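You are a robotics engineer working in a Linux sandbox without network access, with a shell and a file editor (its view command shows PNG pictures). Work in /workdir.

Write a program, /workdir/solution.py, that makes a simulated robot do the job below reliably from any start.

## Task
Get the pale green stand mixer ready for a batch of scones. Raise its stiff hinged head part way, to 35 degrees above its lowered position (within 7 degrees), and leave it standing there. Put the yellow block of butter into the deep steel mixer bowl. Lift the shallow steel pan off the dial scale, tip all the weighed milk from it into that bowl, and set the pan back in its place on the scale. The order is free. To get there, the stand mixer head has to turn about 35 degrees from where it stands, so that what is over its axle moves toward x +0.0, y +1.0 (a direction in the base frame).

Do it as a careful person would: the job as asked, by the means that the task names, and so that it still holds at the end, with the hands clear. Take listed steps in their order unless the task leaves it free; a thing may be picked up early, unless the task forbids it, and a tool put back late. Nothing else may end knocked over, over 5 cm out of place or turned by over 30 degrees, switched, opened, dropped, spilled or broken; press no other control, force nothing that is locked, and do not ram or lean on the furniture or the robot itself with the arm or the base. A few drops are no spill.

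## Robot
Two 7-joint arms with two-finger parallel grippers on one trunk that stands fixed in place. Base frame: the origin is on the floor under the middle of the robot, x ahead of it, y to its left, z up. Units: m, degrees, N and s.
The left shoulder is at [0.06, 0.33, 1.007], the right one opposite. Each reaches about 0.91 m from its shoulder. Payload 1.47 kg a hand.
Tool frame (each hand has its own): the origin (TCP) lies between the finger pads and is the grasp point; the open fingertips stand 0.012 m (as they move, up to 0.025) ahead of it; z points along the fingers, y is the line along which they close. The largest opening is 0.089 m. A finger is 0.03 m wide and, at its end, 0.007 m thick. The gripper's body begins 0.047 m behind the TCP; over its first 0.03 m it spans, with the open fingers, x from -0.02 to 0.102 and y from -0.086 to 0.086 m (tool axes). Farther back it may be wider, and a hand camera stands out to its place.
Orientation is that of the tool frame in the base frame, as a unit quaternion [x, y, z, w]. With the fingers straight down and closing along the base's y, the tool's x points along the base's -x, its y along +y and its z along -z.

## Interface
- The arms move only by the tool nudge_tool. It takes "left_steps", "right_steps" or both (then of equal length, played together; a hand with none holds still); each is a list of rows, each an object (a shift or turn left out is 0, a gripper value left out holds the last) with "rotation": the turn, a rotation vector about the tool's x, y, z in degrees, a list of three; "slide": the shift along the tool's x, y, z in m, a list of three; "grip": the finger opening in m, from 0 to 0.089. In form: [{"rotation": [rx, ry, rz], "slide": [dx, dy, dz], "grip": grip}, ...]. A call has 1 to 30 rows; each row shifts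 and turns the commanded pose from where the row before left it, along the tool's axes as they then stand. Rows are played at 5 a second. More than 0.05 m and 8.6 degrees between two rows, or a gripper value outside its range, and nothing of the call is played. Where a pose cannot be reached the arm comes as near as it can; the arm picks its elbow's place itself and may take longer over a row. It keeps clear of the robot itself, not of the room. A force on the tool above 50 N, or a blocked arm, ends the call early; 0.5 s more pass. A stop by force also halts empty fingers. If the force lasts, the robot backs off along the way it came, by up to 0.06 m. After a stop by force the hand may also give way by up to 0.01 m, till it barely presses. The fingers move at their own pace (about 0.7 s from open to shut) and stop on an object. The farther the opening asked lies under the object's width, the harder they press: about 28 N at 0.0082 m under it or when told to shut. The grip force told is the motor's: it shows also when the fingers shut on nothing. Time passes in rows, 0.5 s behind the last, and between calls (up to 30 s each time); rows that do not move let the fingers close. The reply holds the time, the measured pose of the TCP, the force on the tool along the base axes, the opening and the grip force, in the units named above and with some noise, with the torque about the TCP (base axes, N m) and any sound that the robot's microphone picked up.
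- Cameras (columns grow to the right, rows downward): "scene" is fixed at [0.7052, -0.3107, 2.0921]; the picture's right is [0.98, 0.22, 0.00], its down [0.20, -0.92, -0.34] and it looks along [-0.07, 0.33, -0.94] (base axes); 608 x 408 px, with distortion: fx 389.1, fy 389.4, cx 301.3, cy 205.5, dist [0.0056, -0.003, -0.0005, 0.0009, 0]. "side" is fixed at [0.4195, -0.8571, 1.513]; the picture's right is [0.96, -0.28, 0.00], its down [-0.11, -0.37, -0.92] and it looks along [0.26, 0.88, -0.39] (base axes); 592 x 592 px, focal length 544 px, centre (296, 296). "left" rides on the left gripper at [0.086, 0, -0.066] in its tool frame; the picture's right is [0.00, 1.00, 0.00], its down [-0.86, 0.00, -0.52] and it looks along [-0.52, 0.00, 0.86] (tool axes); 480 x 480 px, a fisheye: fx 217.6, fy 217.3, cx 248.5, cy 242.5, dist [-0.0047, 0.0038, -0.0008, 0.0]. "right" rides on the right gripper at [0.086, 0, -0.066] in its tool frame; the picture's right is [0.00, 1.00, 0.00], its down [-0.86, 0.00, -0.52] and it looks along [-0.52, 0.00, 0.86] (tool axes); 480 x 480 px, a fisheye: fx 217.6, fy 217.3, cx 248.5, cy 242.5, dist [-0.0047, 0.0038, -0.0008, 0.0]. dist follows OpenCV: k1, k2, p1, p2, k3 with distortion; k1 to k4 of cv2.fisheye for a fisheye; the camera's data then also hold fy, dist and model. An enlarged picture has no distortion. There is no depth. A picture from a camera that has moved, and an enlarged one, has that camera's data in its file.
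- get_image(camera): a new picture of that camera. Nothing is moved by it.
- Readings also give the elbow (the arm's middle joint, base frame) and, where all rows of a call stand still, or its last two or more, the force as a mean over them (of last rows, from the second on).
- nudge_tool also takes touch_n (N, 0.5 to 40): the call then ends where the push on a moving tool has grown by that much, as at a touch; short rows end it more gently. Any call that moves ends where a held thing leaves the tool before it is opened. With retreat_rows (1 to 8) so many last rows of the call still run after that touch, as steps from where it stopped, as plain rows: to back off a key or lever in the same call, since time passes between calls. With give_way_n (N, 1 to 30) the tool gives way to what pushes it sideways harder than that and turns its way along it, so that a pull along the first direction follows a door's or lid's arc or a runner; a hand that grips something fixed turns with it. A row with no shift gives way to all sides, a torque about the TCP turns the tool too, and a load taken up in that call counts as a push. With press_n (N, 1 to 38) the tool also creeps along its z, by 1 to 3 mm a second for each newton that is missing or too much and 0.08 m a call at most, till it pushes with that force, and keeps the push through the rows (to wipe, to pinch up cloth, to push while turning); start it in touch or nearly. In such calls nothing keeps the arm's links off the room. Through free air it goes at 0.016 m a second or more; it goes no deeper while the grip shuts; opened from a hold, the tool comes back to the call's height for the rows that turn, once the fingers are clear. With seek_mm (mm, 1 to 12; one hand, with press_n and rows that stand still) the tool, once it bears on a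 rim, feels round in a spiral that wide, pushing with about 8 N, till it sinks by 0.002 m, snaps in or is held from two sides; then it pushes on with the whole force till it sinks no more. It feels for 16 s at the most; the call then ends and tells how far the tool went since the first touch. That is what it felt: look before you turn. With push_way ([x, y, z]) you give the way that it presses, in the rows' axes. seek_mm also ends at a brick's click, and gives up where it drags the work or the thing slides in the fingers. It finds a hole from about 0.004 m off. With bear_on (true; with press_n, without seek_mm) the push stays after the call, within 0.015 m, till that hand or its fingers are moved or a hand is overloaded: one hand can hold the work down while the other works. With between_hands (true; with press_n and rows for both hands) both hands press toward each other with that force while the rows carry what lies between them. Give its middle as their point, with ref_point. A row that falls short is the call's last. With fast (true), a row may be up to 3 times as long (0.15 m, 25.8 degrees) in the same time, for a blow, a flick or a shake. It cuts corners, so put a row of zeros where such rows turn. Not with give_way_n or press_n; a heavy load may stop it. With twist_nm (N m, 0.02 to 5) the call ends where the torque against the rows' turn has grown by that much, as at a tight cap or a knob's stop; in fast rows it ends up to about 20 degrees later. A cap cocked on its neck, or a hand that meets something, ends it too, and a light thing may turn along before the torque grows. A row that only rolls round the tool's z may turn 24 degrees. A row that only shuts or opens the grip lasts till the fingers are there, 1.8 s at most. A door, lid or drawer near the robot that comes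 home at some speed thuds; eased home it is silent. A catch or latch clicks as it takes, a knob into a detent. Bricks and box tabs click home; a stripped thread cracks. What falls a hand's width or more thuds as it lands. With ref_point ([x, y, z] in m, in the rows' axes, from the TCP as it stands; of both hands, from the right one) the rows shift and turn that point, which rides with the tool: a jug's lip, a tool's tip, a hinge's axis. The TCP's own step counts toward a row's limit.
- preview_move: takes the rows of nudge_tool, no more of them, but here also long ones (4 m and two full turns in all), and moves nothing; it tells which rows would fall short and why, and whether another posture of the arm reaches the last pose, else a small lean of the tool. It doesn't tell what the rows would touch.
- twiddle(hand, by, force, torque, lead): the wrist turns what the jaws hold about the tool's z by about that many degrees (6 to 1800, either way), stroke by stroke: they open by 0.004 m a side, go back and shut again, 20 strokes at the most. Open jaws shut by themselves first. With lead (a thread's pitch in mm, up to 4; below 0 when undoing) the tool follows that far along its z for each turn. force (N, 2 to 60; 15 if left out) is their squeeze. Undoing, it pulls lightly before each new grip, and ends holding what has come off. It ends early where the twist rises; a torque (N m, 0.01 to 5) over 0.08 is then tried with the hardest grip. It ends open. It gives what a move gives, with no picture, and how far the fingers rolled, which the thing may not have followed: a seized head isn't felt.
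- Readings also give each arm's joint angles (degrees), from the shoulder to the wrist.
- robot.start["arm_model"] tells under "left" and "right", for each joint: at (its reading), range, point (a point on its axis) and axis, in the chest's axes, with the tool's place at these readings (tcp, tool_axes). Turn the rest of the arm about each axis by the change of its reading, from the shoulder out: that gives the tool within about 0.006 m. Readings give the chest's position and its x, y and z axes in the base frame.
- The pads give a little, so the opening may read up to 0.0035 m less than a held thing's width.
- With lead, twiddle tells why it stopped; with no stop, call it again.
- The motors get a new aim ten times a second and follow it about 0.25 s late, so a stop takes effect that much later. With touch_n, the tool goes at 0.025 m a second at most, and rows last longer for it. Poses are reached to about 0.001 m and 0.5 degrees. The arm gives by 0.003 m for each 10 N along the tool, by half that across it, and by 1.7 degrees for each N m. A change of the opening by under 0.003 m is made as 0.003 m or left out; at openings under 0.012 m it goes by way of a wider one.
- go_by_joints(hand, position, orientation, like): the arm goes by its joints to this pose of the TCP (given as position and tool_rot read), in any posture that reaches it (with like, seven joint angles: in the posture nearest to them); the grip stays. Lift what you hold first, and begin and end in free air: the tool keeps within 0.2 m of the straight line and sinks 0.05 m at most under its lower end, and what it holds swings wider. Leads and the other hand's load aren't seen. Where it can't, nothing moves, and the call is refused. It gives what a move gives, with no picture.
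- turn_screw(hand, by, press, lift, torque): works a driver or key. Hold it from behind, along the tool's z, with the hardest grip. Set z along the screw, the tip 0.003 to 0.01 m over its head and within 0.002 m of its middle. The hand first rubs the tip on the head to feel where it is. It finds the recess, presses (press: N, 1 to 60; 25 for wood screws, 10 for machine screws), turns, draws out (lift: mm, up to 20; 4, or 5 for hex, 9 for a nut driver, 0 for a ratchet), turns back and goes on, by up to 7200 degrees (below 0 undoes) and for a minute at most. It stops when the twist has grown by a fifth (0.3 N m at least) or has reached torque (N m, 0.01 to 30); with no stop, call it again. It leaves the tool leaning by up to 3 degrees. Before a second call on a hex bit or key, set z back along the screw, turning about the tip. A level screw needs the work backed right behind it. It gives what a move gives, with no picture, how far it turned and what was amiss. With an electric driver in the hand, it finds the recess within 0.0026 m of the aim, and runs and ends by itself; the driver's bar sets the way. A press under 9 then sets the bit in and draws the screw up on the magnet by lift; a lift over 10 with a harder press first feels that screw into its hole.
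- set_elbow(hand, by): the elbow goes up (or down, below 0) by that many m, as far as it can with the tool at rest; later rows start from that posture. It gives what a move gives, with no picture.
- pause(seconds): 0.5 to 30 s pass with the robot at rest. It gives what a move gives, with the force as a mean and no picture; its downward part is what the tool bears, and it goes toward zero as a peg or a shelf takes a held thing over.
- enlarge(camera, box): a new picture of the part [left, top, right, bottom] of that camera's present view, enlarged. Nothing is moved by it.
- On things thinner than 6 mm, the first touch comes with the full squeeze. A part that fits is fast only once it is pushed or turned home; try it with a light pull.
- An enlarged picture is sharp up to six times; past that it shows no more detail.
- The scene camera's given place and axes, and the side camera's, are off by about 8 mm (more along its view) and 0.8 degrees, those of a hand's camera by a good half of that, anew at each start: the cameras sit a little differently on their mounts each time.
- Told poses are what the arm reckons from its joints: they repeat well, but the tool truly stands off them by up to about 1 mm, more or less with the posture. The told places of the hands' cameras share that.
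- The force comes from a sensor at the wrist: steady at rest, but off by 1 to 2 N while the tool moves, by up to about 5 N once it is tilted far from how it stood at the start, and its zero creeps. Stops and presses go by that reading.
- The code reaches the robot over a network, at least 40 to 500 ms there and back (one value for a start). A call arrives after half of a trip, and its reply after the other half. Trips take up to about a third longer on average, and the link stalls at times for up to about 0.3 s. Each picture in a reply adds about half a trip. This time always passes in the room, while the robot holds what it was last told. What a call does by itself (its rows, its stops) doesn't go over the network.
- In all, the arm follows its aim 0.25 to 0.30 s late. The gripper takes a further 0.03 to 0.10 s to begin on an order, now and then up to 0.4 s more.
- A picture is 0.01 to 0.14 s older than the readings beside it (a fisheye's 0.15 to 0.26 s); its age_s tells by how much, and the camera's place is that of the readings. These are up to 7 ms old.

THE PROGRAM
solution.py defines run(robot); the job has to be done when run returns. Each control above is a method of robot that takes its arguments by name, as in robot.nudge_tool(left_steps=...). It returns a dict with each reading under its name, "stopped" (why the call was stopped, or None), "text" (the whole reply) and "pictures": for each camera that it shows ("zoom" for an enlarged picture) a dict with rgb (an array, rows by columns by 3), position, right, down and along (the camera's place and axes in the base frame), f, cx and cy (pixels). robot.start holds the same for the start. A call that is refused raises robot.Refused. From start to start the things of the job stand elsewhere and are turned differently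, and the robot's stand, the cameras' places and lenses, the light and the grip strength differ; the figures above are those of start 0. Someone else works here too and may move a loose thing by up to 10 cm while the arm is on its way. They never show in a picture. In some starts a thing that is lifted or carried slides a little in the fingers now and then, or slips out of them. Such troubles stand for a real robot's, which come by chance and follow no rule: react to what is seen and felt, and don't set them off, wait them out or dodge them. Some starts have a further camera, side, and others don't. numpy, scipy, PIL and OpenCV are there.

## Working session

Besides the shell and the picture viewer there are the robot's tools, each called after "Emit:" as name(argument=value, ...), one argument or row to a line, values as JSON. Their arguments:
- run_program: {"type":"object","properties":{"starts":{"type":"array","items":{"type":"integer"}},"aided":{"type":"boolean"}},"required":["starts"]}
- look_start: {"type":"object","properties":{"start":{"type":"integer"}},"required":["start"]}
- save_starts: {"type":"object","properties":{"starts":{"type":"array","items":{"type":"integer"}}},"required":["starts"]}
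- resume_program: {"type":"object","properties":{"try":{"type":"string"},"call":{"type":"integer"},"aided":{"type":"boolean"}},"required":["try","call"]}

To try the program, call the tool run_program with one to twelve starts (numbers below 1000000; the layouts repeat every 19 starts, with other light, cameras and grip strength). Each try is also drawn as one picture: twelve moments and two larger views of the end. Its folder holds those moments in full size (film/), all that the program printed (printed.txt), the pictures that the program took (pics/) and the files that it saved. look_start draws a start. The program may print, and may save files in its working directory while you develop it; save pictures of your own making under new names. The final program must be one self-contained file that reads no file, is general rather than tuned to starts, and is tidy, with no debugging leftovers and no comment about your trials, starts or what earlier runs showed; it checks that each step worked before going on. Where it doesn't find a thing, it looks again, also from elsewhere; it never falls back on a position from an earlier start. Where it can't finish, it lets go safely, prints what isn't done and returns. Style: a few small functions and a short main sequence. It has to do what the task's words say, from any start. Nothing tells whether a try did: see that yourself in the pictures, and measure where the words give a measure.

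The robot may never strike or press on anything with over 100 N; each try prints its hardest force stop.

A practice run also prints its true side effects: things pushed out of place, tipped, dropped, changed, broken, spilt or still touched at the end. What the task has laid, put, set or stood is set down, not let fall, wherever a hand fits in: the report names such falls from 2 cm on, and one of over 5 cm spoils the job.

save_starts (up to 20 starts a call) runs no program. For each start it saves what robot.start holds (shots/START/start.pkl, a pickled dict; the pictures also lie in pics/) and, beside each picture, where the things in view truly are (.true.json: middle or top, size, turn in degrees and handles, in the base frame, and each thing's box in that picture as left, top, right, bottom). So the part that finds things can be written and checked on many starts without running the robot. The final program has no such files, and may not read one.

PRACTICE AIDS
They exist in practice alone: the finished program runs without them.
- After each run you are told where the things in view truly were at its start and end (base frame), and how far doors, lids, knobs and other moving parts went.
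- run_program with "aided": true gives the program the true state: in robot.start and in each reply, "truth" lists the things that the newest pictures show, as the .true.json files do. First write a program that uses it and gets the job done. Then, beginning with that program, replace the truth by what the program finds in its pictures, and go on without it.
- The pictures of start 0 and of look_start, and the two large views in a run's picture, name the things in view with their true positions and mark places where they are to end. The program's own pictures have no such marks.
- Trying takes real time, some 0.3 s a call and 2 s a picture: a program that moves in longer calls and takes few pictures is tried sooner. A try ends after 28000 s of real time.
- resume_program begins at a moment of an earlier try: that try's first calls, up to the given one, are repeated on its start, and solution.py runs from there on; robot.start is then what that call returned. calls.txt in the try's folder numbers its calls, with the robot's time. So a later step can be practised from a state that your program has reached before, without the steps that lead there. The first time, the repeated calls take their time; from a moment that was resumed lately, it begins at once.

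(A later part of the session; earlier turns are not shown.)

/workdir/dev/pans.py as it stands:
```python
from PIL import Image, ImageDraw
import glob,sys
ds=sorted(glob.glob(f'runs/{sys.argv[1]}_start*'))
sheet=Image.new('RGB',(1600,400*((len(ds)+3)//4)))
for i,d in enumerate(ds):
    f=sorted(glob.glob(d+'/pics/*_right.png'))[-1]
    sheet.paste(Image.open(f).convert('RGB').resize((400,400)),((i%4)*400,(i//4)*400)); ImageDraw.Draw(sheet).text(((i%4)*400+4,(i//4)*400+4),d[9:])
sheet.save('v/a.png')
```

View /workdir/v/a.png

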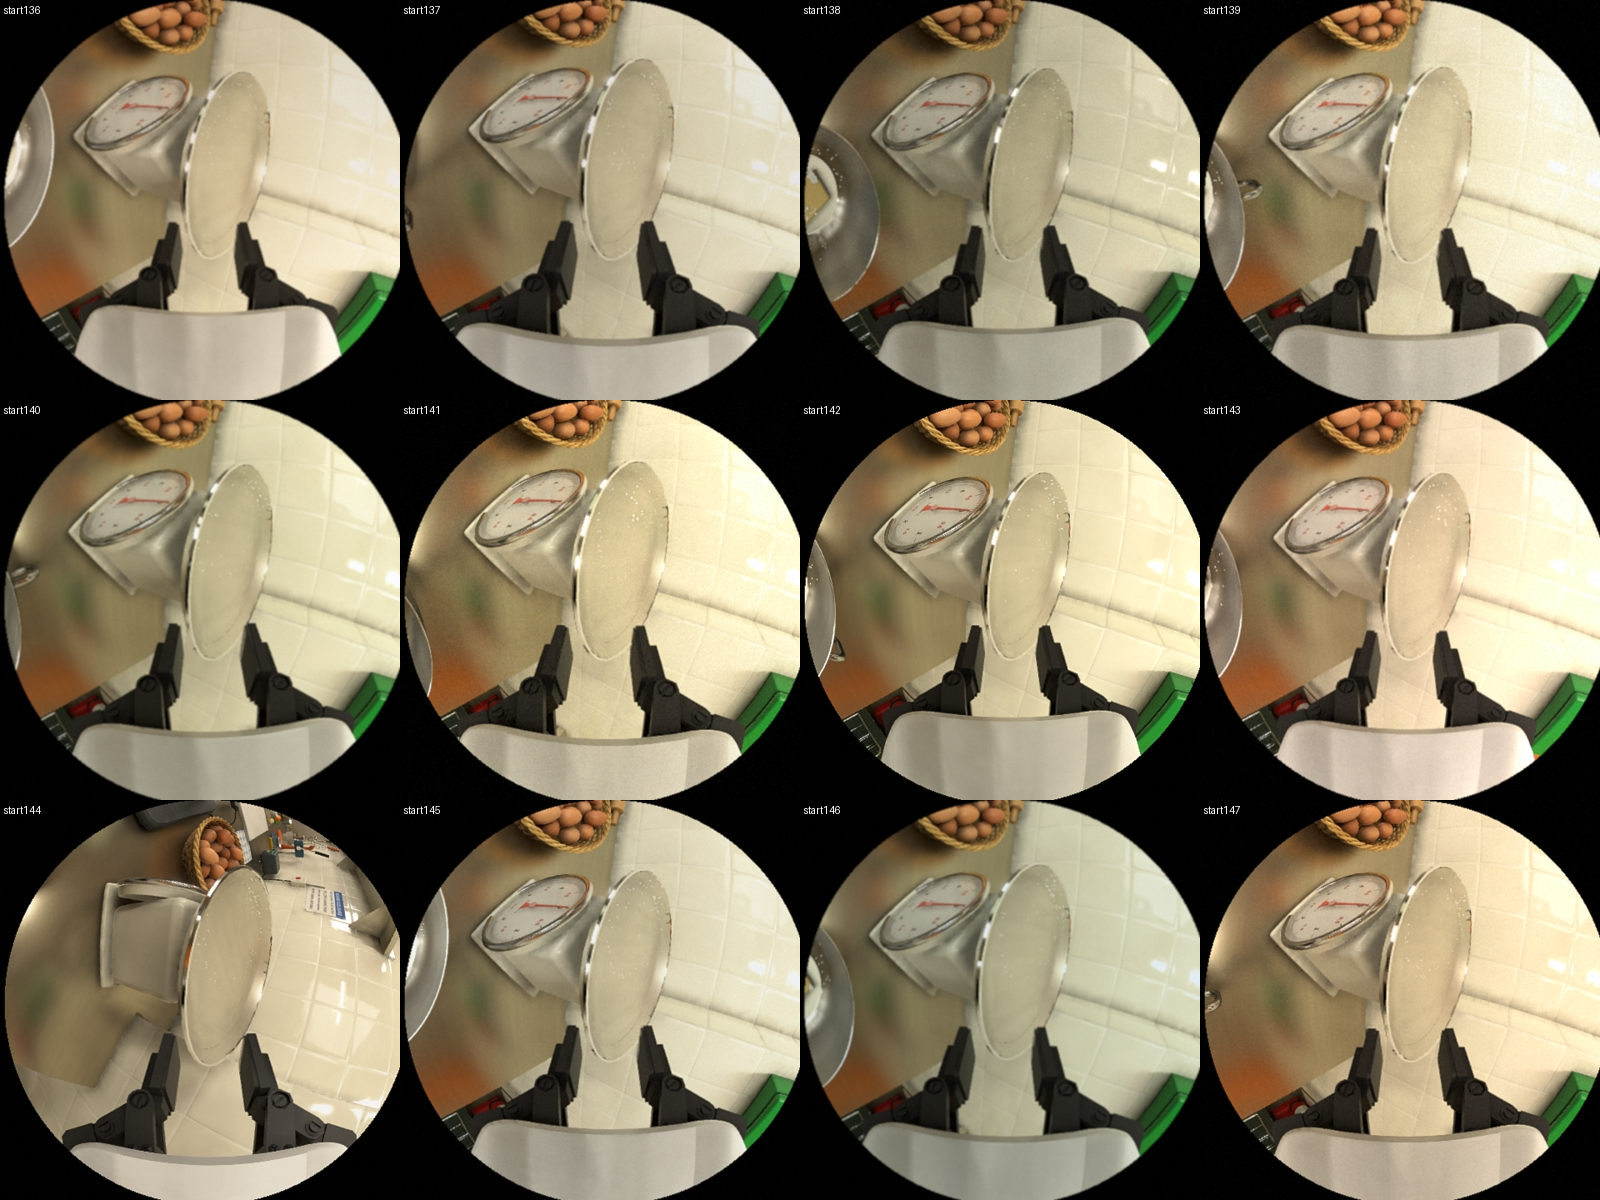

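Emit:
run_program(
  starts=[148,149,150,151,152,153,154,155,156,160,163,171],
)

```text
start 148: the program ran to its end; ended at 248 s after 93 calls; force stops 0; side effects: none; picture: runs/049_start148/film.png
truly, at the start (base frame, m): stand mixer head middle [0.544, 0.28, 1.186], turned to -0.0 degrees (shut 0.0, open 50.0); butter middle [0.516, -0.324, 0.918], turned -132.0 degrees; mixer bowl middle [0.537, -0.08, 0.975], turned -41.0 degrees; scale pan middle [0.872, -0.088, 1.147], turned -180.0 degrees; stand mixer speed dial middle [0.617, 0.355, 1.189], turned to 0.0 degrees (shut 0.0, open 120.0); stand mixer beater middle [0.545, 0.2, 1.032], turned to 0.0 degrees (shut 0.0, open 180.0); stand mixer middle [0.545, 0.27, 1.013], turned 0.0 degrees
truly, at the end (base frame, m): stand mixer head middle [0.543, 0.333, 1.247], turned to 34.4 degrees (shut 0.0, open 50.0); butter middle [0.513, -0.073, 0.937], turned -151.0 degrees; mixer bowl middle [0.536, -0.08, 0.975], turned -41.0 degrees; scale pan middle [0.869, -0.089, 1.147], turned 180.0 degrees; stand mixer beater middle [0.544, 0.179, 1.166], turned to 0.0 degrees (shut 0.0, open 180.0); stand mixer speed dial middle [0.616, 0.395, 1.208], turned to 0.0 degrees (shut 0.0, open 120.0); stand mixer middle [0.545, 0.27, 1.013], turned 0.0 degrees
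truly, parts that move: stand mixer head turns from 0 (shut) to 50 (open) degrees: -0 at the start, -0 to 34.4 on the way, 34.4 at the end; stand mixer speed dial turns from 0 (shut) to 120 (open) degrees: 0 at the start, 0 to 0 on the way, 0 at the end; stand mixer beater turns from 0 (shut) to 180 (open) degrees: 0 at the start, 0 to 0 on the way, 0 at the end; dial scale needle turns from -60 (shut) to 380 (open) degrees: 9 at the start, -16 to 29.6 on the way, -0 at the end; dial scale cradle slides from -2 (shut) to 16 (open) mm: 0.4 at the start, -0.7 to 1.2 on the way, -0 at the end

start 149: the program ran to its end; ended at 228 s after 93 calls; force stops 0; side effects: none; picture: runs/049_start149/film.png
truly, at the start (base frame, m): stand mixer head middle [0.544, 0.33, 1.186], turned to -0.0 degrees (shut 0.0, open 50.0); butter middle [0.467, -0.291, 0.918], turned -34.0 degrees; mixer bowl middle [0.536, -0.091, 0.975], turned 176.0 degrees; scale pan middle [0.872, -0.038, 1.147], turned -180.0 degrees; stand mixer speed dial middle [0.617, 0.405, 1.189], turned to 0.0 degrees (shut 0.0, open 120.0); stand mixer beater middle [0.545, 0.25, 1.032], turned to 0.0 degrees (shut 0.0, open 180.0); stand mixer middle [0.545, 0.32, 1.013], turned 0.0 degrees
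truly, at the end (base frame, m): stand mixer head middle [0.543, 0.384, 1.248], turned to 34.8 degrees (shut 0.0, open 50.0); butter middle [0.544, -0.098, 0.937], turned 25.0 degrees; mixer bowl middle [0.536, -0.091, 0.975], turned 176.0 degrees; scale pan middle [0.87, -0.038, 1.147], turned -180.0 degrees; stand mixer beater middle [0.544, 0.229, 1.167], turned to 0.0 degrees (shut 0.0, open 180.0); stand mixer speed dial middle [0.616, 0.446, 1.208], turned to 0.0 degrees (shut 0.0, open 120.0); stand mixer middle [0.545, 0.32, 1.013], turned 0.0 degrees
truly, parts that move: stand mixer head turns from 0 (shut) to 50 (open) degrees: -0 at the start, -0 to 34.8 on the way, 34.8 at the end; stand mixer speed dial turns from 0 (shut) to 120 (open) degrees: 0 at the start, 0 to 0 on the way, 0 at the end; stand mixer beater turns from 0 (shut) to 180 (open) degrees: 0 at the start, 0 to 0 on the way, 0 at the end; dial scale needle turns from -60 (shut) to 380 (open) degrees: 9 at the start, -16 to 28.5 on the way, 0 at the end; dial scale cradle slides from -2 (shut) to 16 (open) mm: 0.4 at the start, -0.7 to 1.2 on the way, 0 at the end

start 150: the program ran to its end; ended at 227 s after 96 calls; force stops 0; side effects: none; picture: runs/049_start150/film.png
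truly, at the start (base frame, m): stand mixer head middle [0.544, 0.38, 1.186], turned to -0.0 degrees (shut 0.0, open 50.0); butter middle [0.496, -0.195, 0.918], turned -161.0 degrees; mixer bowl middle [0.524, 0.006, 0.975], turned -101.0 degrees; scale pan middle [0.872, 0.012, 1.147], turned -180.0 degrees; stand mixer beater middle [0.545, 0.3, 1.032], turned to 0.0 degrees (shut 0.0, open 180.0); stand mixer speed dial middle [0.617, 0.455, 1.189], turned to 0.0 degrees (shut 0.0, open 120.0); stand mixer middle [0.545, 0.37, 1.013], turned 0.0 degrees
truly, at the end (base frame, m): stand mixer head middle [0.543, 0.432, 1.247], turned to 34.0 degrees (shut 0.0, open 50.0); butter middle [0.519, 0.016, 0.937], turned -144.0 degrees; mixer bowl middle [0.524, 0.006, 0.975], turned -101.0 degrees; scale pan middle [0.869, 0.015, 1.147], turned -178.0 degrees; stand mixer beater middle [0.544, 0.279, 1.164], turned to 0.0 degrees (shut 0.0, open 180.0); stand mixer speed dial middle [0.616, 0.495, 1.208], turned to 0.0 degrees (shut 0.0, open 120.0); stand mixer middle [0.545, 0.37, 1.013], turned 0.0 degrees
truly, parts that move: stand mixer head turns from 0 (shut) to 50 (open) degrees: -0 at the start, -0 to 34 on the way, 34 at the end; stand mixer beater turns from 0 (shut) to 180 (open) degrees: 0 at the start, 0 to 0 on the way, 0 at the end; stand mixer speed dial turns from 0 (shut) to 120 (open) degrees: 0 at the start, 0 to 0 on the way, 0 at the end; dial scale needle turns from -60 (shut) to 380 (open) degrees: 9 at the start, -15.9 to 24.1 on the way, 0 at the end; dial scale cradle slides from -2 (shut) to 16 (open) mm: 0.4 at the start, -0.7 to 1 on the way, 0 at the end

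start 151: the program ran to its end; ended at 298 s after 128 calls; force stops 0; side effects: none; picture: runs/049_start151/film.png
truly, at the start (base frame, m): stand mixer head middle [0.544, 0.33, 1.186], turned to -0.0 degrees (shut 0.0, open 50.0); butter middle [0.519, -0.215, 0.918], turned 149.0 degrees; mixer bowl middle [0.501, -0.005, 0.975], turned 85.0 degrees; scale pan middle [0.872, -0.038, 1.147], turned -180.0 degrees; stand mixer speed dial middle [0.617, 0.405, 1.189], turned to 0.0 degrees (shut 0.0, open 120.0); stand mixer beater middle [0.545, 0.25, 1.032], turned to 0.0 degrees (shut 0.0, open 180.0); stand mixer middle [0.545, 0.32, 1.013], turned 0.0 degrees
truly, at the end (base frame, m): stand mixer head middle [0.543, 0.383, 1.247], turned to 34.5 degrees (shut 0.0, open 50.0); butter middle [0.491, -0.029, 0.937], turned -144.0 degrees; mixer bowl middle [0.5, -0.005, 0.975], turned 85.0 degrees; scale pan middle [0.87, -0.04, 1.147], turned 180.0 degrees; stand mixer beater middle [0.544, 0.229, 1.166], turned to 0.0 degrees (shut 0.0, open 180.0); stand mixer speed dial middle [0.616, 0.445, 1.208], turned to 0.0 degrees (shut 0.0, open 120.0); stand mixer middle [0.545, 0.32, 1.013], turned 0.0 degrees
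truly, parts that move: stand mixer head turns from 0 (shut) to 50 (open) degrees: -0 at the start, -0 to 34.5 on the way, 34.5 at the end; stand mixer speed dial turns from 0 (shut) to 120 (open) degrees: 0 at the start, 0 to 0 on the way, 0 at the end; stand mixer beater turns from 0 (shut) to 180 (open) degrees: 0 at the start, 0 to 0 on the way, 0 at the end; dial scale needle turns from -60 (shut) to 380 (open) degrees: 9 at the start, -15.9 to 21.8 on the way, 0 at the end; dial scale cradle slides from -2 (shut) to 16 (open) mm: 0.4 at the start, 0.4 to 0.4 on the way, 0.4 at the end

start 152: the program ran to its end; ended at 257 s after 108 calls; force stops 0; side effects: none; picture: runs/049_start152/film.png
truly, at the start (base frame, m): stand mixer head middle [0.544, 0.33, 1.186], turned to -0.0 degrees (shut 0.0, open 50.0); butter middle [0.726, -0.314, 0.918], turned 32.0 degrees; mixer bowl middle [0.528, 0.027, 0.975], turned -178.0 degrees; scale pan middle [0.872, -0.038, 1.147], turned -180.0 degrees; stand mixer speed dial middle [0.617, 0.405, 1.189], turned to 0.0 degrees (shut 0.0, open 120.0); stand mixer beater middle [0.545, 0.25, 1.032], turned to 0.0 degrees (shut 0.0, open 180.0); stand mixer middle [0.545, 0.32, 1.013], turned 0.0 degrees
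truly, at the end (base frame, m): stand mixer head middle [0.543, 0.383, 1.247], turned to 34.6 degrees (shut 0.0, open 50.0); butter middle [0.537, 0.022, 0.937], turned 37.0 degrees; mixer bowl middle [0.527, 0.027, 0.975], turned -178.0 degrees; scale pan middle [0.87, -0.038, 1.147], turned -180.0 degrees; stand mixer beater middle [0.544, 0.229, 1.166], turned to 0.0 degrees (shut 0.0, open 180.0); stand mixer speed dial middle [0.616, 0.446, 1.208], turned to 0.0 degrees (shut 0.0, open 120.0); stand mixer middle [0.545, 0.32, 1.013], turned 0.0 degrees
truly, parts that move: stand mixer head turns from 0 (shut) to 50 (open) degrees: -0 at the start, -0 to 34.6 on the way, 34.6 at the end; stand mixer speed dial turns from 0 (shut) to 120 (open) degrees: 0 at the start, 0 to 0 on the way, 0 at the end; stand mixer beater turns from 0 (shut) to 180 (open) degrees: 0 at the start, 0 to 0 on the way, 0 at the end; dial scale needle turns from -60 (shut) to 380 (open) degrees: 9 at the start, -16 to 27.9 on the way, 0 at the end; dial scale cradle slides from -2 (shut) to 16 (open) mm: 0.4 at the start, -0.7 to 1.2 on the way, 0 at the end

start 153: the program ran to its end; ended at 216 s after 93 calls; force stops 0; side effects: none; picture: runs/049_start153/film.png
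truly, at the start (base frame, m): stand mixer head middle [0.544, 0.28, 1.186], turned to -0.0 degrees (shut 0.0, open 50.0); butter middle [0.717, -0.385, 0.918], turned -159.0 degrees; mixer bowl middle [0.505, -0.087, 0.975], turned 179.0 degrees; scale pan middle [0.872, -0.088, 1.147], turned -180.0 degrees; stand mixer speed dial middle [0.617, 0.355, 1.189], turned to 0.0 degrees (shut 0.0, open 120.0); stand mixer beater middle [0.545, 0.2, 1.032], turned to 0.0 degrees (shut 0.0, open 180.0); stand mixer middle [0.545, 0.27, 1.013], turned 0.0 degrees
truly, at the end (base frame, m): stand mixer head middle [0.543, 0.333, 1.247], turned to 34.5 degrees (shut 0.0, open 50.0); butter middle [0.513, -0.091, 0.937], turned -154.0 degrees; mixer bowl middle [0.504, -0.087, 0.975], turned 180.0 degrees; scale pan middle [0.869, -0.081, 1.147], turned -177.0 degrees; stand mixer beater middle [0.544, 0.179, 1.166], turned to 0.0 degrees (shut 0.0, open 180.0); stand mixer speed dial middle [0.616, 0.395, 1.208], turned to 0.0 degrees (shut 0.0, open 120.0); stand mixer middle [0.545, 0.27, 1.013], turned 0.0 degrees
truly, parts that move: stand mixer head turns from 0 (shut) to 50 (open) degrees: -0 at the start, -0 to 34.5 on the way, 34.5 at the end; stand mixer speed dial turns from 0 (shut) to 120 (open) degrees: 0 at the start, 0 to 0 on the way, 0 at the end; stand mixer beater turns from 0 (shut) to 180 (open) degrees: 0 at the start, 0 to 0 on the way, 0 at the end; dial scale needle turns from -60 (shut) to 380 (open) degrees: 9 at the start, -16 to 23.4 on the way, 0 at the end; dial scale cradle slides from -2 (shut) to 16 (open) mm: 0.4 at the start, -0.7 to 1 on the way, 0 at the end

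start 154: the program ran to its end; ended at 234 s after 96 calls; force stops 0; side effects: none; picture: runs/049_start154/film.png
truly, at the start (base frame, m): stand mixer head middle [0.544, 0.33, 1.186], turned to -0.0 degrees (shut 0.0, open 50.0); butter middle [0.596, -0.333, 0.918], turned -16.0 degrees; mixer bowl middle [0.516, -0.064, 0.975], turned -55.0 degrees; scale pan middle [0.872, -0.038, 1.147], turned -180.0 degrees; stand mixer speed dial middle [0.617, 0.405, 1.189], turned to 0.0 degrees (shut 0.0, open 120.0); stand mixer beater middle [0.545, 0.25, 1.032], turned to 0.0 degrees (shut 0.0, open 180.0); stand mixer middle [0.545, 0.32, 1.013], turned 0.0 degrees
truly, at the end (base frame, m): stand mixer head middle [0.543, 0.383, 1.247], turned to 34.3 degrees (shut 0.0, open 50.0); butter middle [0.496, -0.056, 0.937], turned 32.0 degrees; mixer bowl middle [0.515, -0.064, 0.975], turned -55.0 degrees; scale pan middle [0.869, -0.038, 1.147], turned -180.0 degrees; stand mixer beater middle [0.544, 0.229, 1.165], turned to 0.0 degrees (shut 0.0, open 180.0); stand mixer speed dial middle [0.616, 0.445, 1.208], turned to 0.0 degrees (shut 0.0, open 120.0); stand mixer middle [0.545, 0.32, 1.013], turned 0.0 degrees
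truly, parts that move: stand mixer head turns from 0 (shut) to 50 (open) degrees: -0 at the start, -0 to 34.3 on the way, 34.3 at the end; stand mixer speed dial turns from 0 (shut) to 120 (open) degrees: 0 at the start, 0 to 0 on the way, 0 at the end; stand mixer beater turns from 0 (shut) to 180 (open) degrees: 0 at the start, 0 to 0 on the way, 0 at the end; dial scale needle turns from -60 (shut) to 380 (open) degrees: 9 at the start, -16 to 28.8 on the way, 0 at the end; dial scale cradle slides from -2 (shut) to 16 (open) mm: 0.4 at the start, -0.7 to 1.2 on the way, 0 at the end

start 155: the program ran to its end; ended at 380 s after 146 calls; force stops 0; side effects: none; picture: runs/049_start155/film.png
truly, at the start (base frame, m): stand mixer head middle [0.544, 0.38, 1.186], turned to -0.0 degrees (shut 0.0, open 50.0); butter middle [0.639, -0.271, 0.918], turned -6.0 degrees; mixer bowl middle [0.537, 0.043, 0.975], turned 173.0 degrees; scale pan middle [0.872, 0.012, 1.147], turned -180.0 degrees; stand mixer beater middle [0.545, 0.3, 1.032], turned to 0.0 degrees (shut 0.0, open 180.0); stand mixer speed dial middle [0.617, 0.455, 1.189], turned to 0.0 degrees (shut 0.0, open 120.0); stand mixer middle [0.545, 0.37, 1.013], turned 0.0 degrees
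truly, at the end (base frame, m): stand mixer head middle [0.543, 0.433, 1.247], turned to 34.7 degrees (shut 0.0, open 50.0); butter middle [0.546, 0.034, 0.937], turned 39.0 degrees; mixer bowl middle [0.537, 0.043, 0.975], turned 173.0 degrees; scale pan middle [0.871, 0.01, 1.147], turned -177.0 degrees; stand mixer beater middle [0.544, 0.279, 1.167], turned to 0.0 degrees (shut 0.0, open 180.0); stand mixer speed dial middle [0.616, 0.496, 1.208], turned to 0.0 degrees (shut 0.0, open 120.0); stand mixer middle [0.545, 0.37, 1.013], turned 0.0 degrees
truly, parts that move: stand mixer head turns from 0 (shut) to 50 (open) degrees: -0 at the start, -0 to 34.7 on the way, 34.7 at the end; stand mixer beater turns from 0 (shut) to 180 (open) degrees: 0 at the start, 0 to 0 on the way, 0 at the end; stand mixer speed dial turns from 0 (shut) to 120 (open) degrees: 0 at the start, 0 to 0 on the way, 0 at the end; dial scale needle turns from -60 (shut) to 380 (open) degrees: 9 at the start, -16 to 35.8 on the way, 0 at the end; dial scale cradle slides from -2 (shut) to 16 (open) mm: 0.4 at the start, -0.7 to 1.5 on the way, 0 at the end

start 156: the program ran to its end; ended at 250 s after 108 calls; force stops 0; side effects: none; picture: runs/049_start156/film.png
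truly, at the start (base frame, m): stand mixer head middle [0.544, 0.33, 1.186], turned to -0.0 degrees (shut 0.0, open 50.0); butter middle [0.722, -0.304, 0.918], turned 39.0 degrees; mixer bowl middle [0.519, -0.027, 0.975], turned -44.0 degrees; scale pan middle [0.872, -0.038, 1.147], turned -180.0 degrees; stand mixer speed dial middle [0.617, 0.405, 1.189], turned to 0.0 degrees (shut 0.0, open 120.0); stand mixer beater middle [0.545, 0.25, 1.032], turned to 0.0 degrees (shut 0.0, open 180.0); stand mixer middle [0.545, 0.32, 1.013], turned 0.0 degrees
truly, at the end (base frame, m): stand mixer head middle [0.543, 0.384, 1.248], turned to 34.8 degrees (shut 0.0, open 50.0); butter middle [0.497, -0.02, 0.937], turned 36.0 degrees; mixer bowl middle [0.519, -0.027, 0.975], turned -44.0 degrees; scale pan middle [0.87, -0.038, 1.147], turned -180.0 degrees; stand mixer beater middle [0.544, 0.229, 1.167], turned to 0.0 degrees (shut 0.0, open 180.0); stand mixer speed dial middle [0.616, 0.446, 1.208], turned to 0.0 degrees (shut 0.0, open 120.0); stand mixer middle [0.545, 0.32, 1.013], turned 0.0 degrees
truly, parts that move: stand mixer head turns from 0 (shut) to 50 (open) degrees: -0 at the start, -0 to 34.8 on the way, 34.8 at the end; stand mixer speed dial turns from 0 (shut) to 120 (open) degrees: 0 at the start, 0 to 0 on the way, 0 at the end; stand mixer beater turns from 0 (shut) to 180 (open) degrees: 0 at the start, 0 to 0 on the way, 0 at the end; dial scale needle turns from -60 (shut) to 380 (open) degrees: 9 at the start, -16 to 28 on the way, 0 at the end; dial scale cradle slides from -2 (shut) to 16 (open) mm: 0.4 at the start, -0.7 to 1.2 on the way, 0 at the end

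start 160: the program ran to its end; ended at 225 s after 97 calls; force stops 0; side effects: none; picture: runs/049_start160/film.png
truly, at the start (base frame, m): stand mixer head middle [0.544, 0.28, 1.186], turned to -0.0 degrees (shut 0.0, open 50.0); butter middle [0.718, -0.283, 0.918], turned -101.0 degrees; mixer bowl middle [0.524, -0.136, 0.975], turned 87.0 degrees; scale pan middle [0.872, -0.088, 1.147], turned -180.0 degrees; stand mixer speed dial middle [0.617, 0.355, 1.189], turned to 0.0 degrees (shut 0.0, open 120.0); stand mixer beater middle [0.545, 0.2, 1.032], turned to 0.0 degrees (shut 0.0, open 180.0); stand mixer middle [0.545, 0.27, 1.013], turned 0.0 degrees
truly, at the end (base frame, m): stand mixer head middle [0.543, 0.332, 1.247], turned to 34.1 degrees (shut 0.0, open 50.0); butter middle [0.513, -0.158, 0.937], turned 20.0 degrees; mixer bowl middle [0.524, -0.136, 0.975], turned 87.0 degrees; scale pan middle [0.868, -0.084, 1.147], turned -179.0 degrees; stand mixer beater middle [0.544, 0.179, 1.164], turned to 0.0 degrees (shut 0.0, open 180.0); stand mixer speed dial middle [0.616, 0.395, 1.208], turned to 0.0 degrees (shut 0.0, open 120.0); stand mixer middle [0.545, 0.27, 1.013], turned 0.0 degrees
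truly, parts that move: stand mixer head turns from 0 (shut) to 50 (open) degrees: -0 at the start, -0 to 34.1 on the way, 34.1 at the end; stand mixer speed dial turns from 0 (shut) to 120 (open) degrees: 0 at the start, 0 to 0 on the way, 0 at the end; stand mixer beater turns from 0 (shut) to 180 (open) degrees: 0 at the start, 0 to 0 on the way, 0 at the end; dial scale needle turns from -60 (shut) to 380 (open) degrees: 9 at the start, -16 to 30.5 on the way, -0 at the end; dial scale cradle slides from -2 (shut) to 16 (open) mm: 0.4 at the start, -0.7 to 1.3 on the way, -0 at the end

start 163: the program ran to its end; ended at 226 s after 100 calls; force stops 0; side effects: none; picture: runs/049_start163/film.png
truly, at the start (base frame, m): stand mixer head middle [0.831, 0.344, 1.186], turned to -0.0 degrees (shut 0.0, open 50.0); butter middle [0.356, -0.104, 0.918], turned -78.0 degrees; mixer bowl middle [0.538, 0.063, 0.975], turned -91.0 degrees; scale pan middle [0.802, -0.148, 1.147], turned 135.0 degrees
truly, at the end (base frame, m): stand mixer head middle [0.867, 0.382, 1.247], turned to 34.5 degrees (shut 0.0, open 50.0); butter middle [0.531, 0.073, 0.937], turned -139.0 degrees; mixer bowl middle [0.538, 0.063, 0.975], turned -91.0 degrees; scale pan middle [0.8, -0.153, 1.147], turned 134.0 degrees; dial scale cradle middle [0.802, -0.148, 1.12], slid to 0.0 (shut -0.002, open 0.016); stand mixer beater middle [0.759, 0.273, 1.166], turned to 0.0 degrees (shut 0.0, open 180.0)
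truly, parts that move: stand mixer head turns from 0 (shut) to 50 (open) degrees: -0 at the start, -0 to 34.5 on the way, 34.5 at the end; stand mixer beater turns from 0 (shut) to 180 (open) degrees: 0 at the start, 0 to 0 on the way, 0 at the end; stand mixer speed dial turns from 0 (shut) to 120 (open) degrees: 0 at the start, 0 to 0 on the way, 0 at the end; dial scale needle turns from -60 (shut) to 380 (open) degrees: 9 at the start, -15.9 to 28.6 on the way, 0 at the end; dial scale cradle slides from -2 (shut) to 16 (open) mm: 0.4 at the start, -0.7 to 1.2 on the way, 0 at the end; first aid box door turns from 0 (shut) to 110 (open) degrees: 0 at the start, 0 to 0 on the way, 0 at the end

start 171: the program ran to its end; ended at 256 s after 108 calls; force stops 0; side effects: none; picture: runs/049_start171/film.png
truly, at the start (base frame, m): stand mixer head middle [0.544, 0.33, 1.186], turned to -0.0 degrees (shut 0.0, open 50.0); butter middle [0.726, -0.314, 0.918], turned 32.0 degrees; mixer bowl middle [0.528, 0.027, 0.975], turned -178.0 degrees; scale pan middle [0.872, -0.038, 1.147], turned -180.0 degrees; stand mixer speed dial middle [0.617, 0.405, 1.189], turned to 0.0 degrees (shut 0.0, open 120.0); stand mixer beater middle [0.545, 0.25, 1.032], turned to 0.0 degrees (shut 0.0, open 180.0); stand mixer middle [0.545, 0.32, 1.013], turned 0.0 degrees
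truly, at the end (base frame, m): stand mixer head middle [0.543, 0.382, 1.247], turned to 34.2 degrees (shut 0.0, open 50.0); butter middle [0.537, 0.022, 0.937], turned 37.0 degrees; mixer bowl middle [0.527, 0.027, 0.975], turned -178.0 degrees; scale pan middle [0.868, -0.033, 1.147], turned -178.0 degrees; stand mixer beater middle [0.544, 0.229, 1.165], turned to 0.0 degrees (shut 0.0, open 180.0); stand mixer speed dial middle [0.616, 0.445, 1.208], turned to 0.0 degrees (shut 0.0, open 120.0); stand mixer middle [0.545, 0.32, 1.013], turned 0.0 degrees
truly, parts that move: stand mixer head turns from 0 (shut) to 50 (open) degrees: -0 at the start, -0 to 34.2 on the way, 34.2 at the end; stand mixer speed dial turns from 0 (shut) to 120 (open) degrees: 0 at the start, 0 to 0 on the way, 0 at the end; stand mixer beater turns from 0 (shut) to 180 (open) degrees: 0 at the start, 0 to 0 on the way, 0 at the end; dial scale needle turns from -60 (shut) to 380 (open) degrees: 9 at the start, -16 to 37 on the way, 0 at the end; dial scale cradle slides from -2 (shut) to 16 (open) mm: 0.4 at the start, -0.7 to 1.5 on the way, 0 at the end
```

```bash
cd /workdir && for d in runs/049_start*; do echo -n "$d: $(cat $d/printed.txt | head -3) "; ls $d/pics | grep png | sed -E 's/^[0-9]+_(.).*/\1/' | tr -d '\n'; echo; done; python3 dev/pans.py 049; sed -n 18,150p runs/049_start155/calls.txt | awk '{printf "%s:%s%s ", $1,$2,substr($4,1,1)}'
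```

```text
runs/049_start148:  lrsssllsssrrrrrrrsrrsrrrr
runs/049_start149:  lrsssllsssrrrrrrrsrrsrrrr
runs/049_start150:  lrsssllsssrrrrrrrrsrrsrrrr
runs/049_start151:  lrsssllsssrrsssrrrsssrrrrrrrsrrsrrrr
runs/049_start152:  lrssslllsssrrrrrrrrrsrrrsrrrrr
runs/049_start153:  lrsssllsssrrrrrrrsrrsrrrr
runs/049_start154:  lrsssllsssrrrrrrrsrrrsrrrr
runs/049_start155:  lrssslllsssrrrsssrrrrrrrrsrrrsrrrrrrrr
runs/049_start156:  lrssslllsssrrrrrrrrrsrrrsrrrrr
runs/049_start160:  lrssslllsssrrrrrrrsrrsrrrr
runs/049_start163:  lrssslllsssrrrrrrrsrrrsrrrrr
runs/049_start171:  lrssslllsssrrrrrrrrrsrrrsrrrrr
18:47.0p 19:47.6g 20:51.5n 21:58.7n 22:61.3n 23:61.9g 24:63.0g 25:64.1g 26:72.4n 27:75.1n 28:76.8n 29:81.2n 30:82.7p 31:83.2g 32:91.1n 33:92.5p 34:93.0g 35:96.5n 36:98.0p 37:98.5g 38:101.2n 39:103.2n 40:104.7p 41:107.0n 42:109.6n 43:113.5n 44:117.8n 45:118.3g 46:119.4g 47:120.5g 48:124.1n 49:126.2n 50:130.6n 51:132.1p 52:132.7g 53:140.2n 54:141.7p 55:142.3g 56:145.5n 57:147.0p 58:147.6g 59:149.9n 60:152.1n 61:153.6p 62:155.8n 63:159.7n 64:161.2p 65:161.7g 66:167.4n 67:169.0p 68:169.5g 69:172.3n 70:173.8p 71:174.3g 72:178.6n 73:180.0p 74:180.6g 75:187.9n 76:189.8n 77:193.7n 78:195.3p 79:195.8g 80:201.9n 81:202.5g 82:205.5n 83:211.3n 84:212.9p 85:213.4g 86:216.2n 87:217.7p 88:218.2g 89:224.2n 90:225.7p 91:226.3g 92:232.9n 93:233.5g 94:240.0n 95:241.6p 96:242.1g 97:247.9n 98:249.5p 99:249.9g 100:255.7n 101:257.6n 102:259.5n 103:261.4n 104:263.3n 105:265.9n 106:269.0p 107:274.2n 108:275.7p 109:276.2g 110:279.2n 111:280.7p 112:281.2g 113:285.8n 114:292.9n 115:296.9p 116:302.0n 117:307.7n 118:310.7p 119:313.0n 120:315.9n 121:318.0n 122:320.9n 123:323.4n 124:324.9p 125:325.5g 126:329.4n 127:330.9p 128:331.5g 129:337.4n 130:338.9p 131:339.4g 132:345.2n 133:347.1n 134:348.9n 135:350.9n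 136:352.7n 137:355.2n 138:358.2p 139:360.5n 140:363.5n 141:365.3n 142:368.2n 143:370.6n 144:372.2p 145:372.7g 146:379.3n 
```

View /workdir/runs/049_start155/film.png

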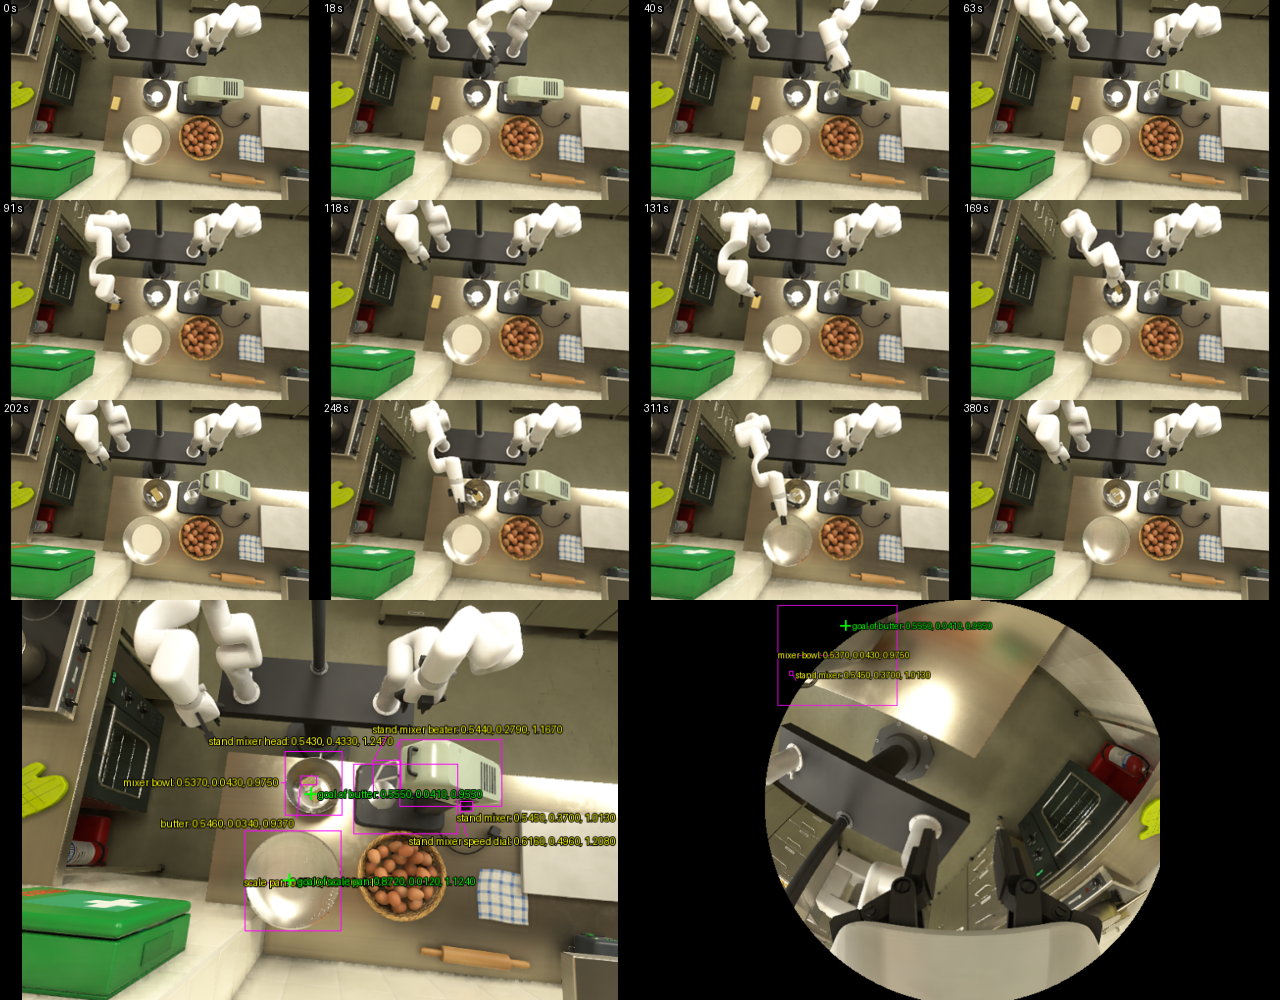

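```bash
cd /workdir && sed -n 14,90p runs/049_start151/calls.txt | awk '{printf "%s:%s%s ", $1,$2,substr($4,1,1)}'; python3 - <<'P'
from PIL import Image, ImageDraw
import glob
im=Image.open('v/a.png').resize((1200,900)); im.save('v/pans.png')
fs=sorted(glob.glob('runs/049_start151/pics/*_right.png'))[1:10]+sorted(glob.glob('runs/049_start155/pics/*_right.png'))[-4::3]+['runs/049_start151/film/'+sorted(__import__('os').listdir('runs/049_start151/film'))[-1]]
sheet=Image.new('RGB',(1280,960))
for i,f in enumerate(fs):
    sheet.paste(Image.open(f).convert('RGB').resize((320,320)),((i%4)*320,(i//4)*320)); ImageDraw.Draw(sheet).text(((i%4)*320+4,(i//4)*320+4),f[14:])
sheet.save('v/b.png')
P
```

```text
14:35.5n 15:36.6p 16:36.8g 17:40.5n 18:47.2n 19:49.5n 20:49.7g 21:50.3g 22:50.9g 23:58.8n 24:61.1n 25:62.4n 26:66.7n 27:67.9p 28:68.1g 29:75.3n 30:76.5p 31:76.7g 32:80.6n 33:84.1n 34:88.4n 35:88.6g 36:89.2g 37:89.9g 38:92.8n 39:94.1n 40:98.4n 41:99.6p 42:99.8g 43:106.8n 44:107.9p 45:108.1g 46:110.7n 47:111.9p 48:112.1g 49:114.0n 50:115.5n 51:116.6p 52:118.5n 53:121.2n 54:124.7n 55:129.0n 56:129.2g 57:129.8g 58:130.5g 59:133.6n 60:135.2n 61:139.3n 62:140.5p 63:140.7g 64:147.7n 65:148.9p 66:149.1g 67:151.7n 68:152.9p 69:153.1g 70:155.2n 71:156.6n 72:157.8p 73:159.7n 74:163.2n 75:164.4p 76:164.6g 77:169.2n 78:170.4p 79:170.6g 80:174.3n 81:175.5p 82:175.7g 83:182.4n 84:183.9n 85:187.4n 86:188.6p 87:188.8g 88:193.7n 89:193.8g 90:195.9n 
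```

View /workdir/v/b.png

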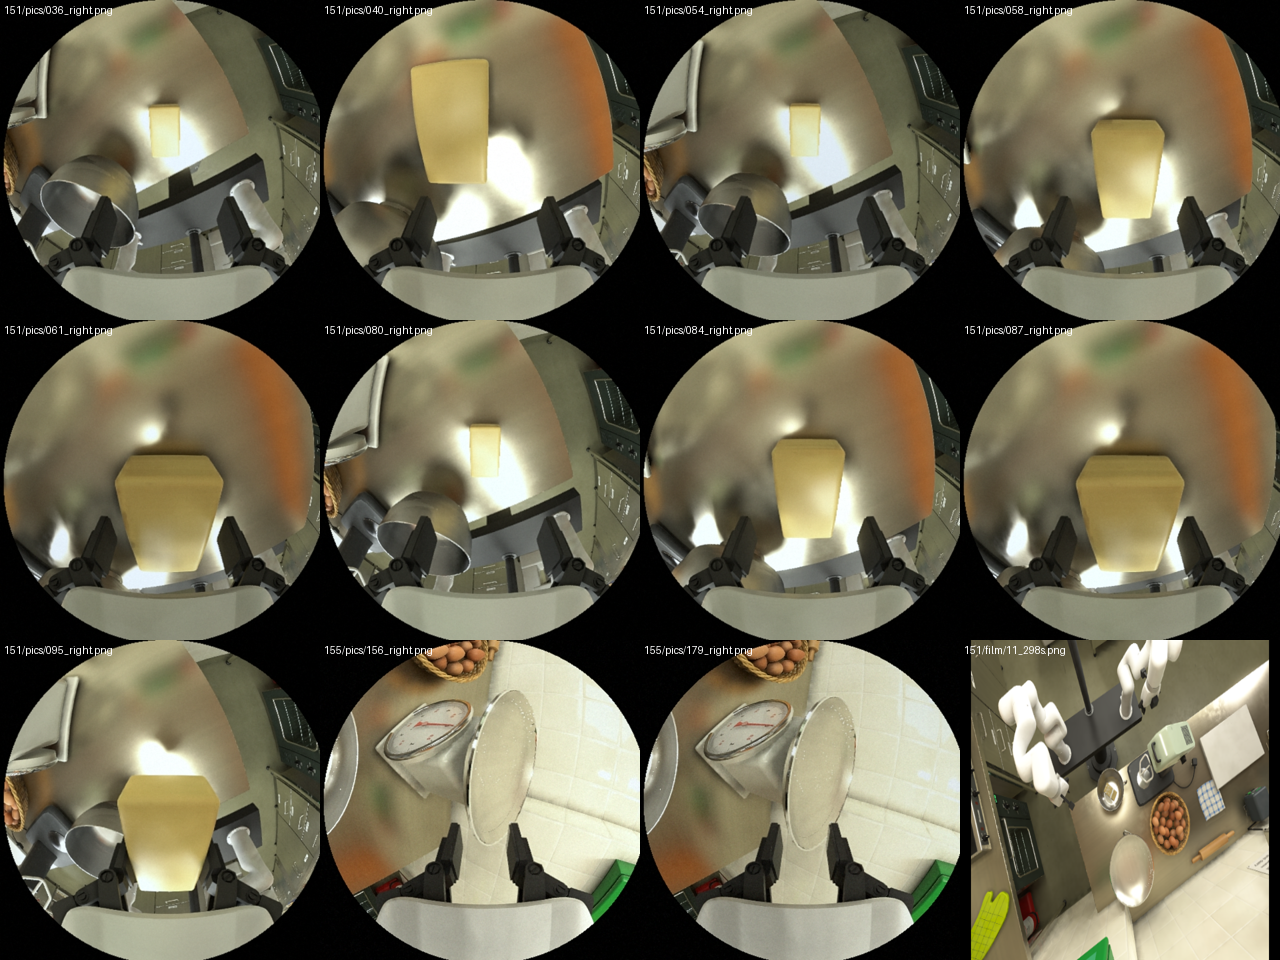

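View /workdir/v/pans.png

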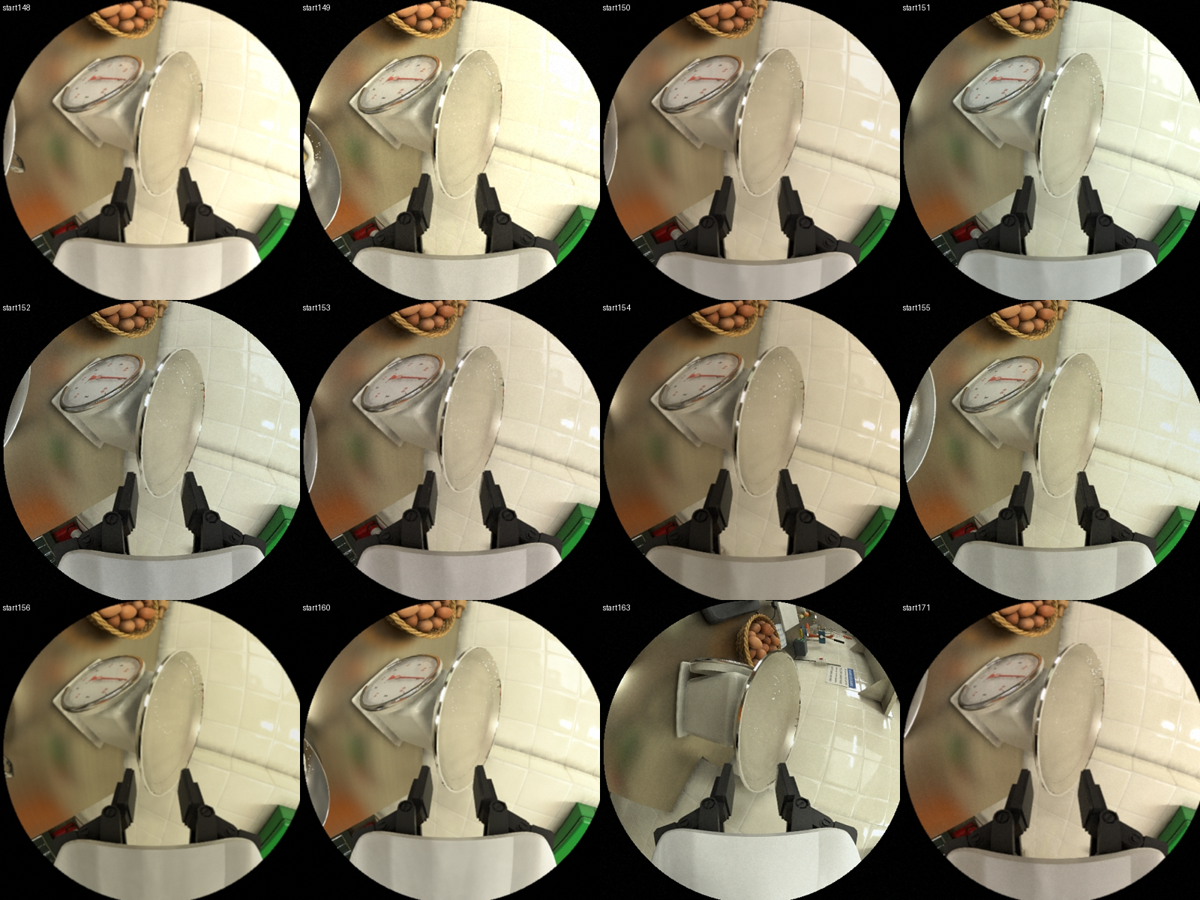

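```bash
cd /workdir && for d in runs/048_start*; do echo -n "$d: "; ls $d/pics | grep png | sed -E 's/^[0-9]+_(.).*/\1/' | tr -d '\n'; echo; done; cmp solution.py dev/sol.py && cmp solution.py runs/049_start171/solution.py && echo same; grep -nE "open\(|truth|pickle|print\(|import " solution.py; grep -n "#" solution.py | grep -v -- "-----"; python3 -m pyflakes solution.py 2>&1 | head
```

```text
runs/048_start136: lrsssllsssrrrrrrrrrsrrrsrrrrr
runs/048_start137: lrssslllsssrrsssrrrrrrrsrrsrrrr
runs/048_start138: lrsssllsssrrrrrrrsrrsrrrr
runs/048_start139: lrsssslllsssrrrrrrrsrrsrrrr
runs/048_start140: lrsssllsssrrrrrrrrrsrrrsrrrrr
runs/048_start141: lrssslllsssrrsssrrrsssrrrrrrrsrrsrrrr
runs/048_start142: lrssslllsssrrrrrrrrrsrrrsrrrrr
runs/048_start143: lrssslllsssrrsssrrrrrrrsrrsrrrr
runs/048_start144: lrsssllsssrrrsssrrrrrrrrsrrsrrrr
runs/048_start145: lrssssllllsssrrrrrrrrrsrrsrrrr
runs/048_start146: lrsssllsssrrrrrrrsrrsrrrr
runs/048_start147: lrsssllsssrrrrrrrsrrsrrrr
same
6:from collections import namedtuple
7:from functools import partial
9:import cv2
10:import numpy as np
11:from scipy.spatial.transform import Rotation
649:    print(f"Not done: {name} ({why})")
19:BUTTER_SIZES = (0.1, 0.055, 0.036), (0.1, 0.036, 0.055), (0.055, 0.036, 0.1)  # flat, on its side, on its end
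21:HINGE = np.array([0.301, 0.0, -0.055])  # from the handle of the lowered head
24:# Lab colours with their tolerances.
118:        edges = np.dstack([yy - xx, -2 * xy]) / (xx + yy + 4)[..., None]  # cos and sin of twice their direction
217:# Of each thing: its height, its least and greatest yaw, how far from a guess to seek it, and the score that it needs.
382:    sweep = HEAD_ANGLE - angle + np.sign(HEAD_ANGLE - angle)  # one degree takes up the play
484:    hand.play(hand.rows([frame(z=0.02 * part) @ hand.pose for part in eased(6)]))  # it may settle between the pads
541:PAN_SIDE = 13  # the direction from the pinch to the middle of the pan
542:PAN_BEND = frame(-0.1189, 0, -0.0208, pitch=32)  # in its wall; pinched beyond it, the pan cannot slide out
python3.13: No module named pyflakes
```

```bash
cd /workdir && sed -n 24,48p runs/048_start144/calls.txt | awk '{printf "%s:%s%s ", $1,$2,substr($4,1,1)}'; python3 - <<'P'
from PIL import Image, ImageDraw
import glob
fs=[]
for s in (137,143,144): fs+=sorted(glob.glob(f'runs/048_start{s}/pics/*_right.png'))[1:6]
sheet=Image.new('RGB',(1300,780))
for i,f in enumerate(fs):
    sheet.paste(Image.open(f).convert('RGB').resize((260,260)),((i%5)*260,(i//5)*260)); ImageDraw.Draw(sheet).text(((i%5)*260+4,(i//5)*260+4),f[14:])
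sheet.save('v/b.png')
P
```

```text
24:60.6n 25:61.7p 26:61.8g 27:64.1n 28:65.2p 29:65.3g 30:72.4n 31:73.5p 32:73.6g 33:77.1n 34:80.5n 35:85.2n 36:85.3g 37:85.8g 38:86.2g 39:89.2n 40:90.5n 41:96.5n 42:97.6p 43:97.7g 44:99.8n 45:100.9p 46:101.0g 47:107.9n 48:109.0p 
```

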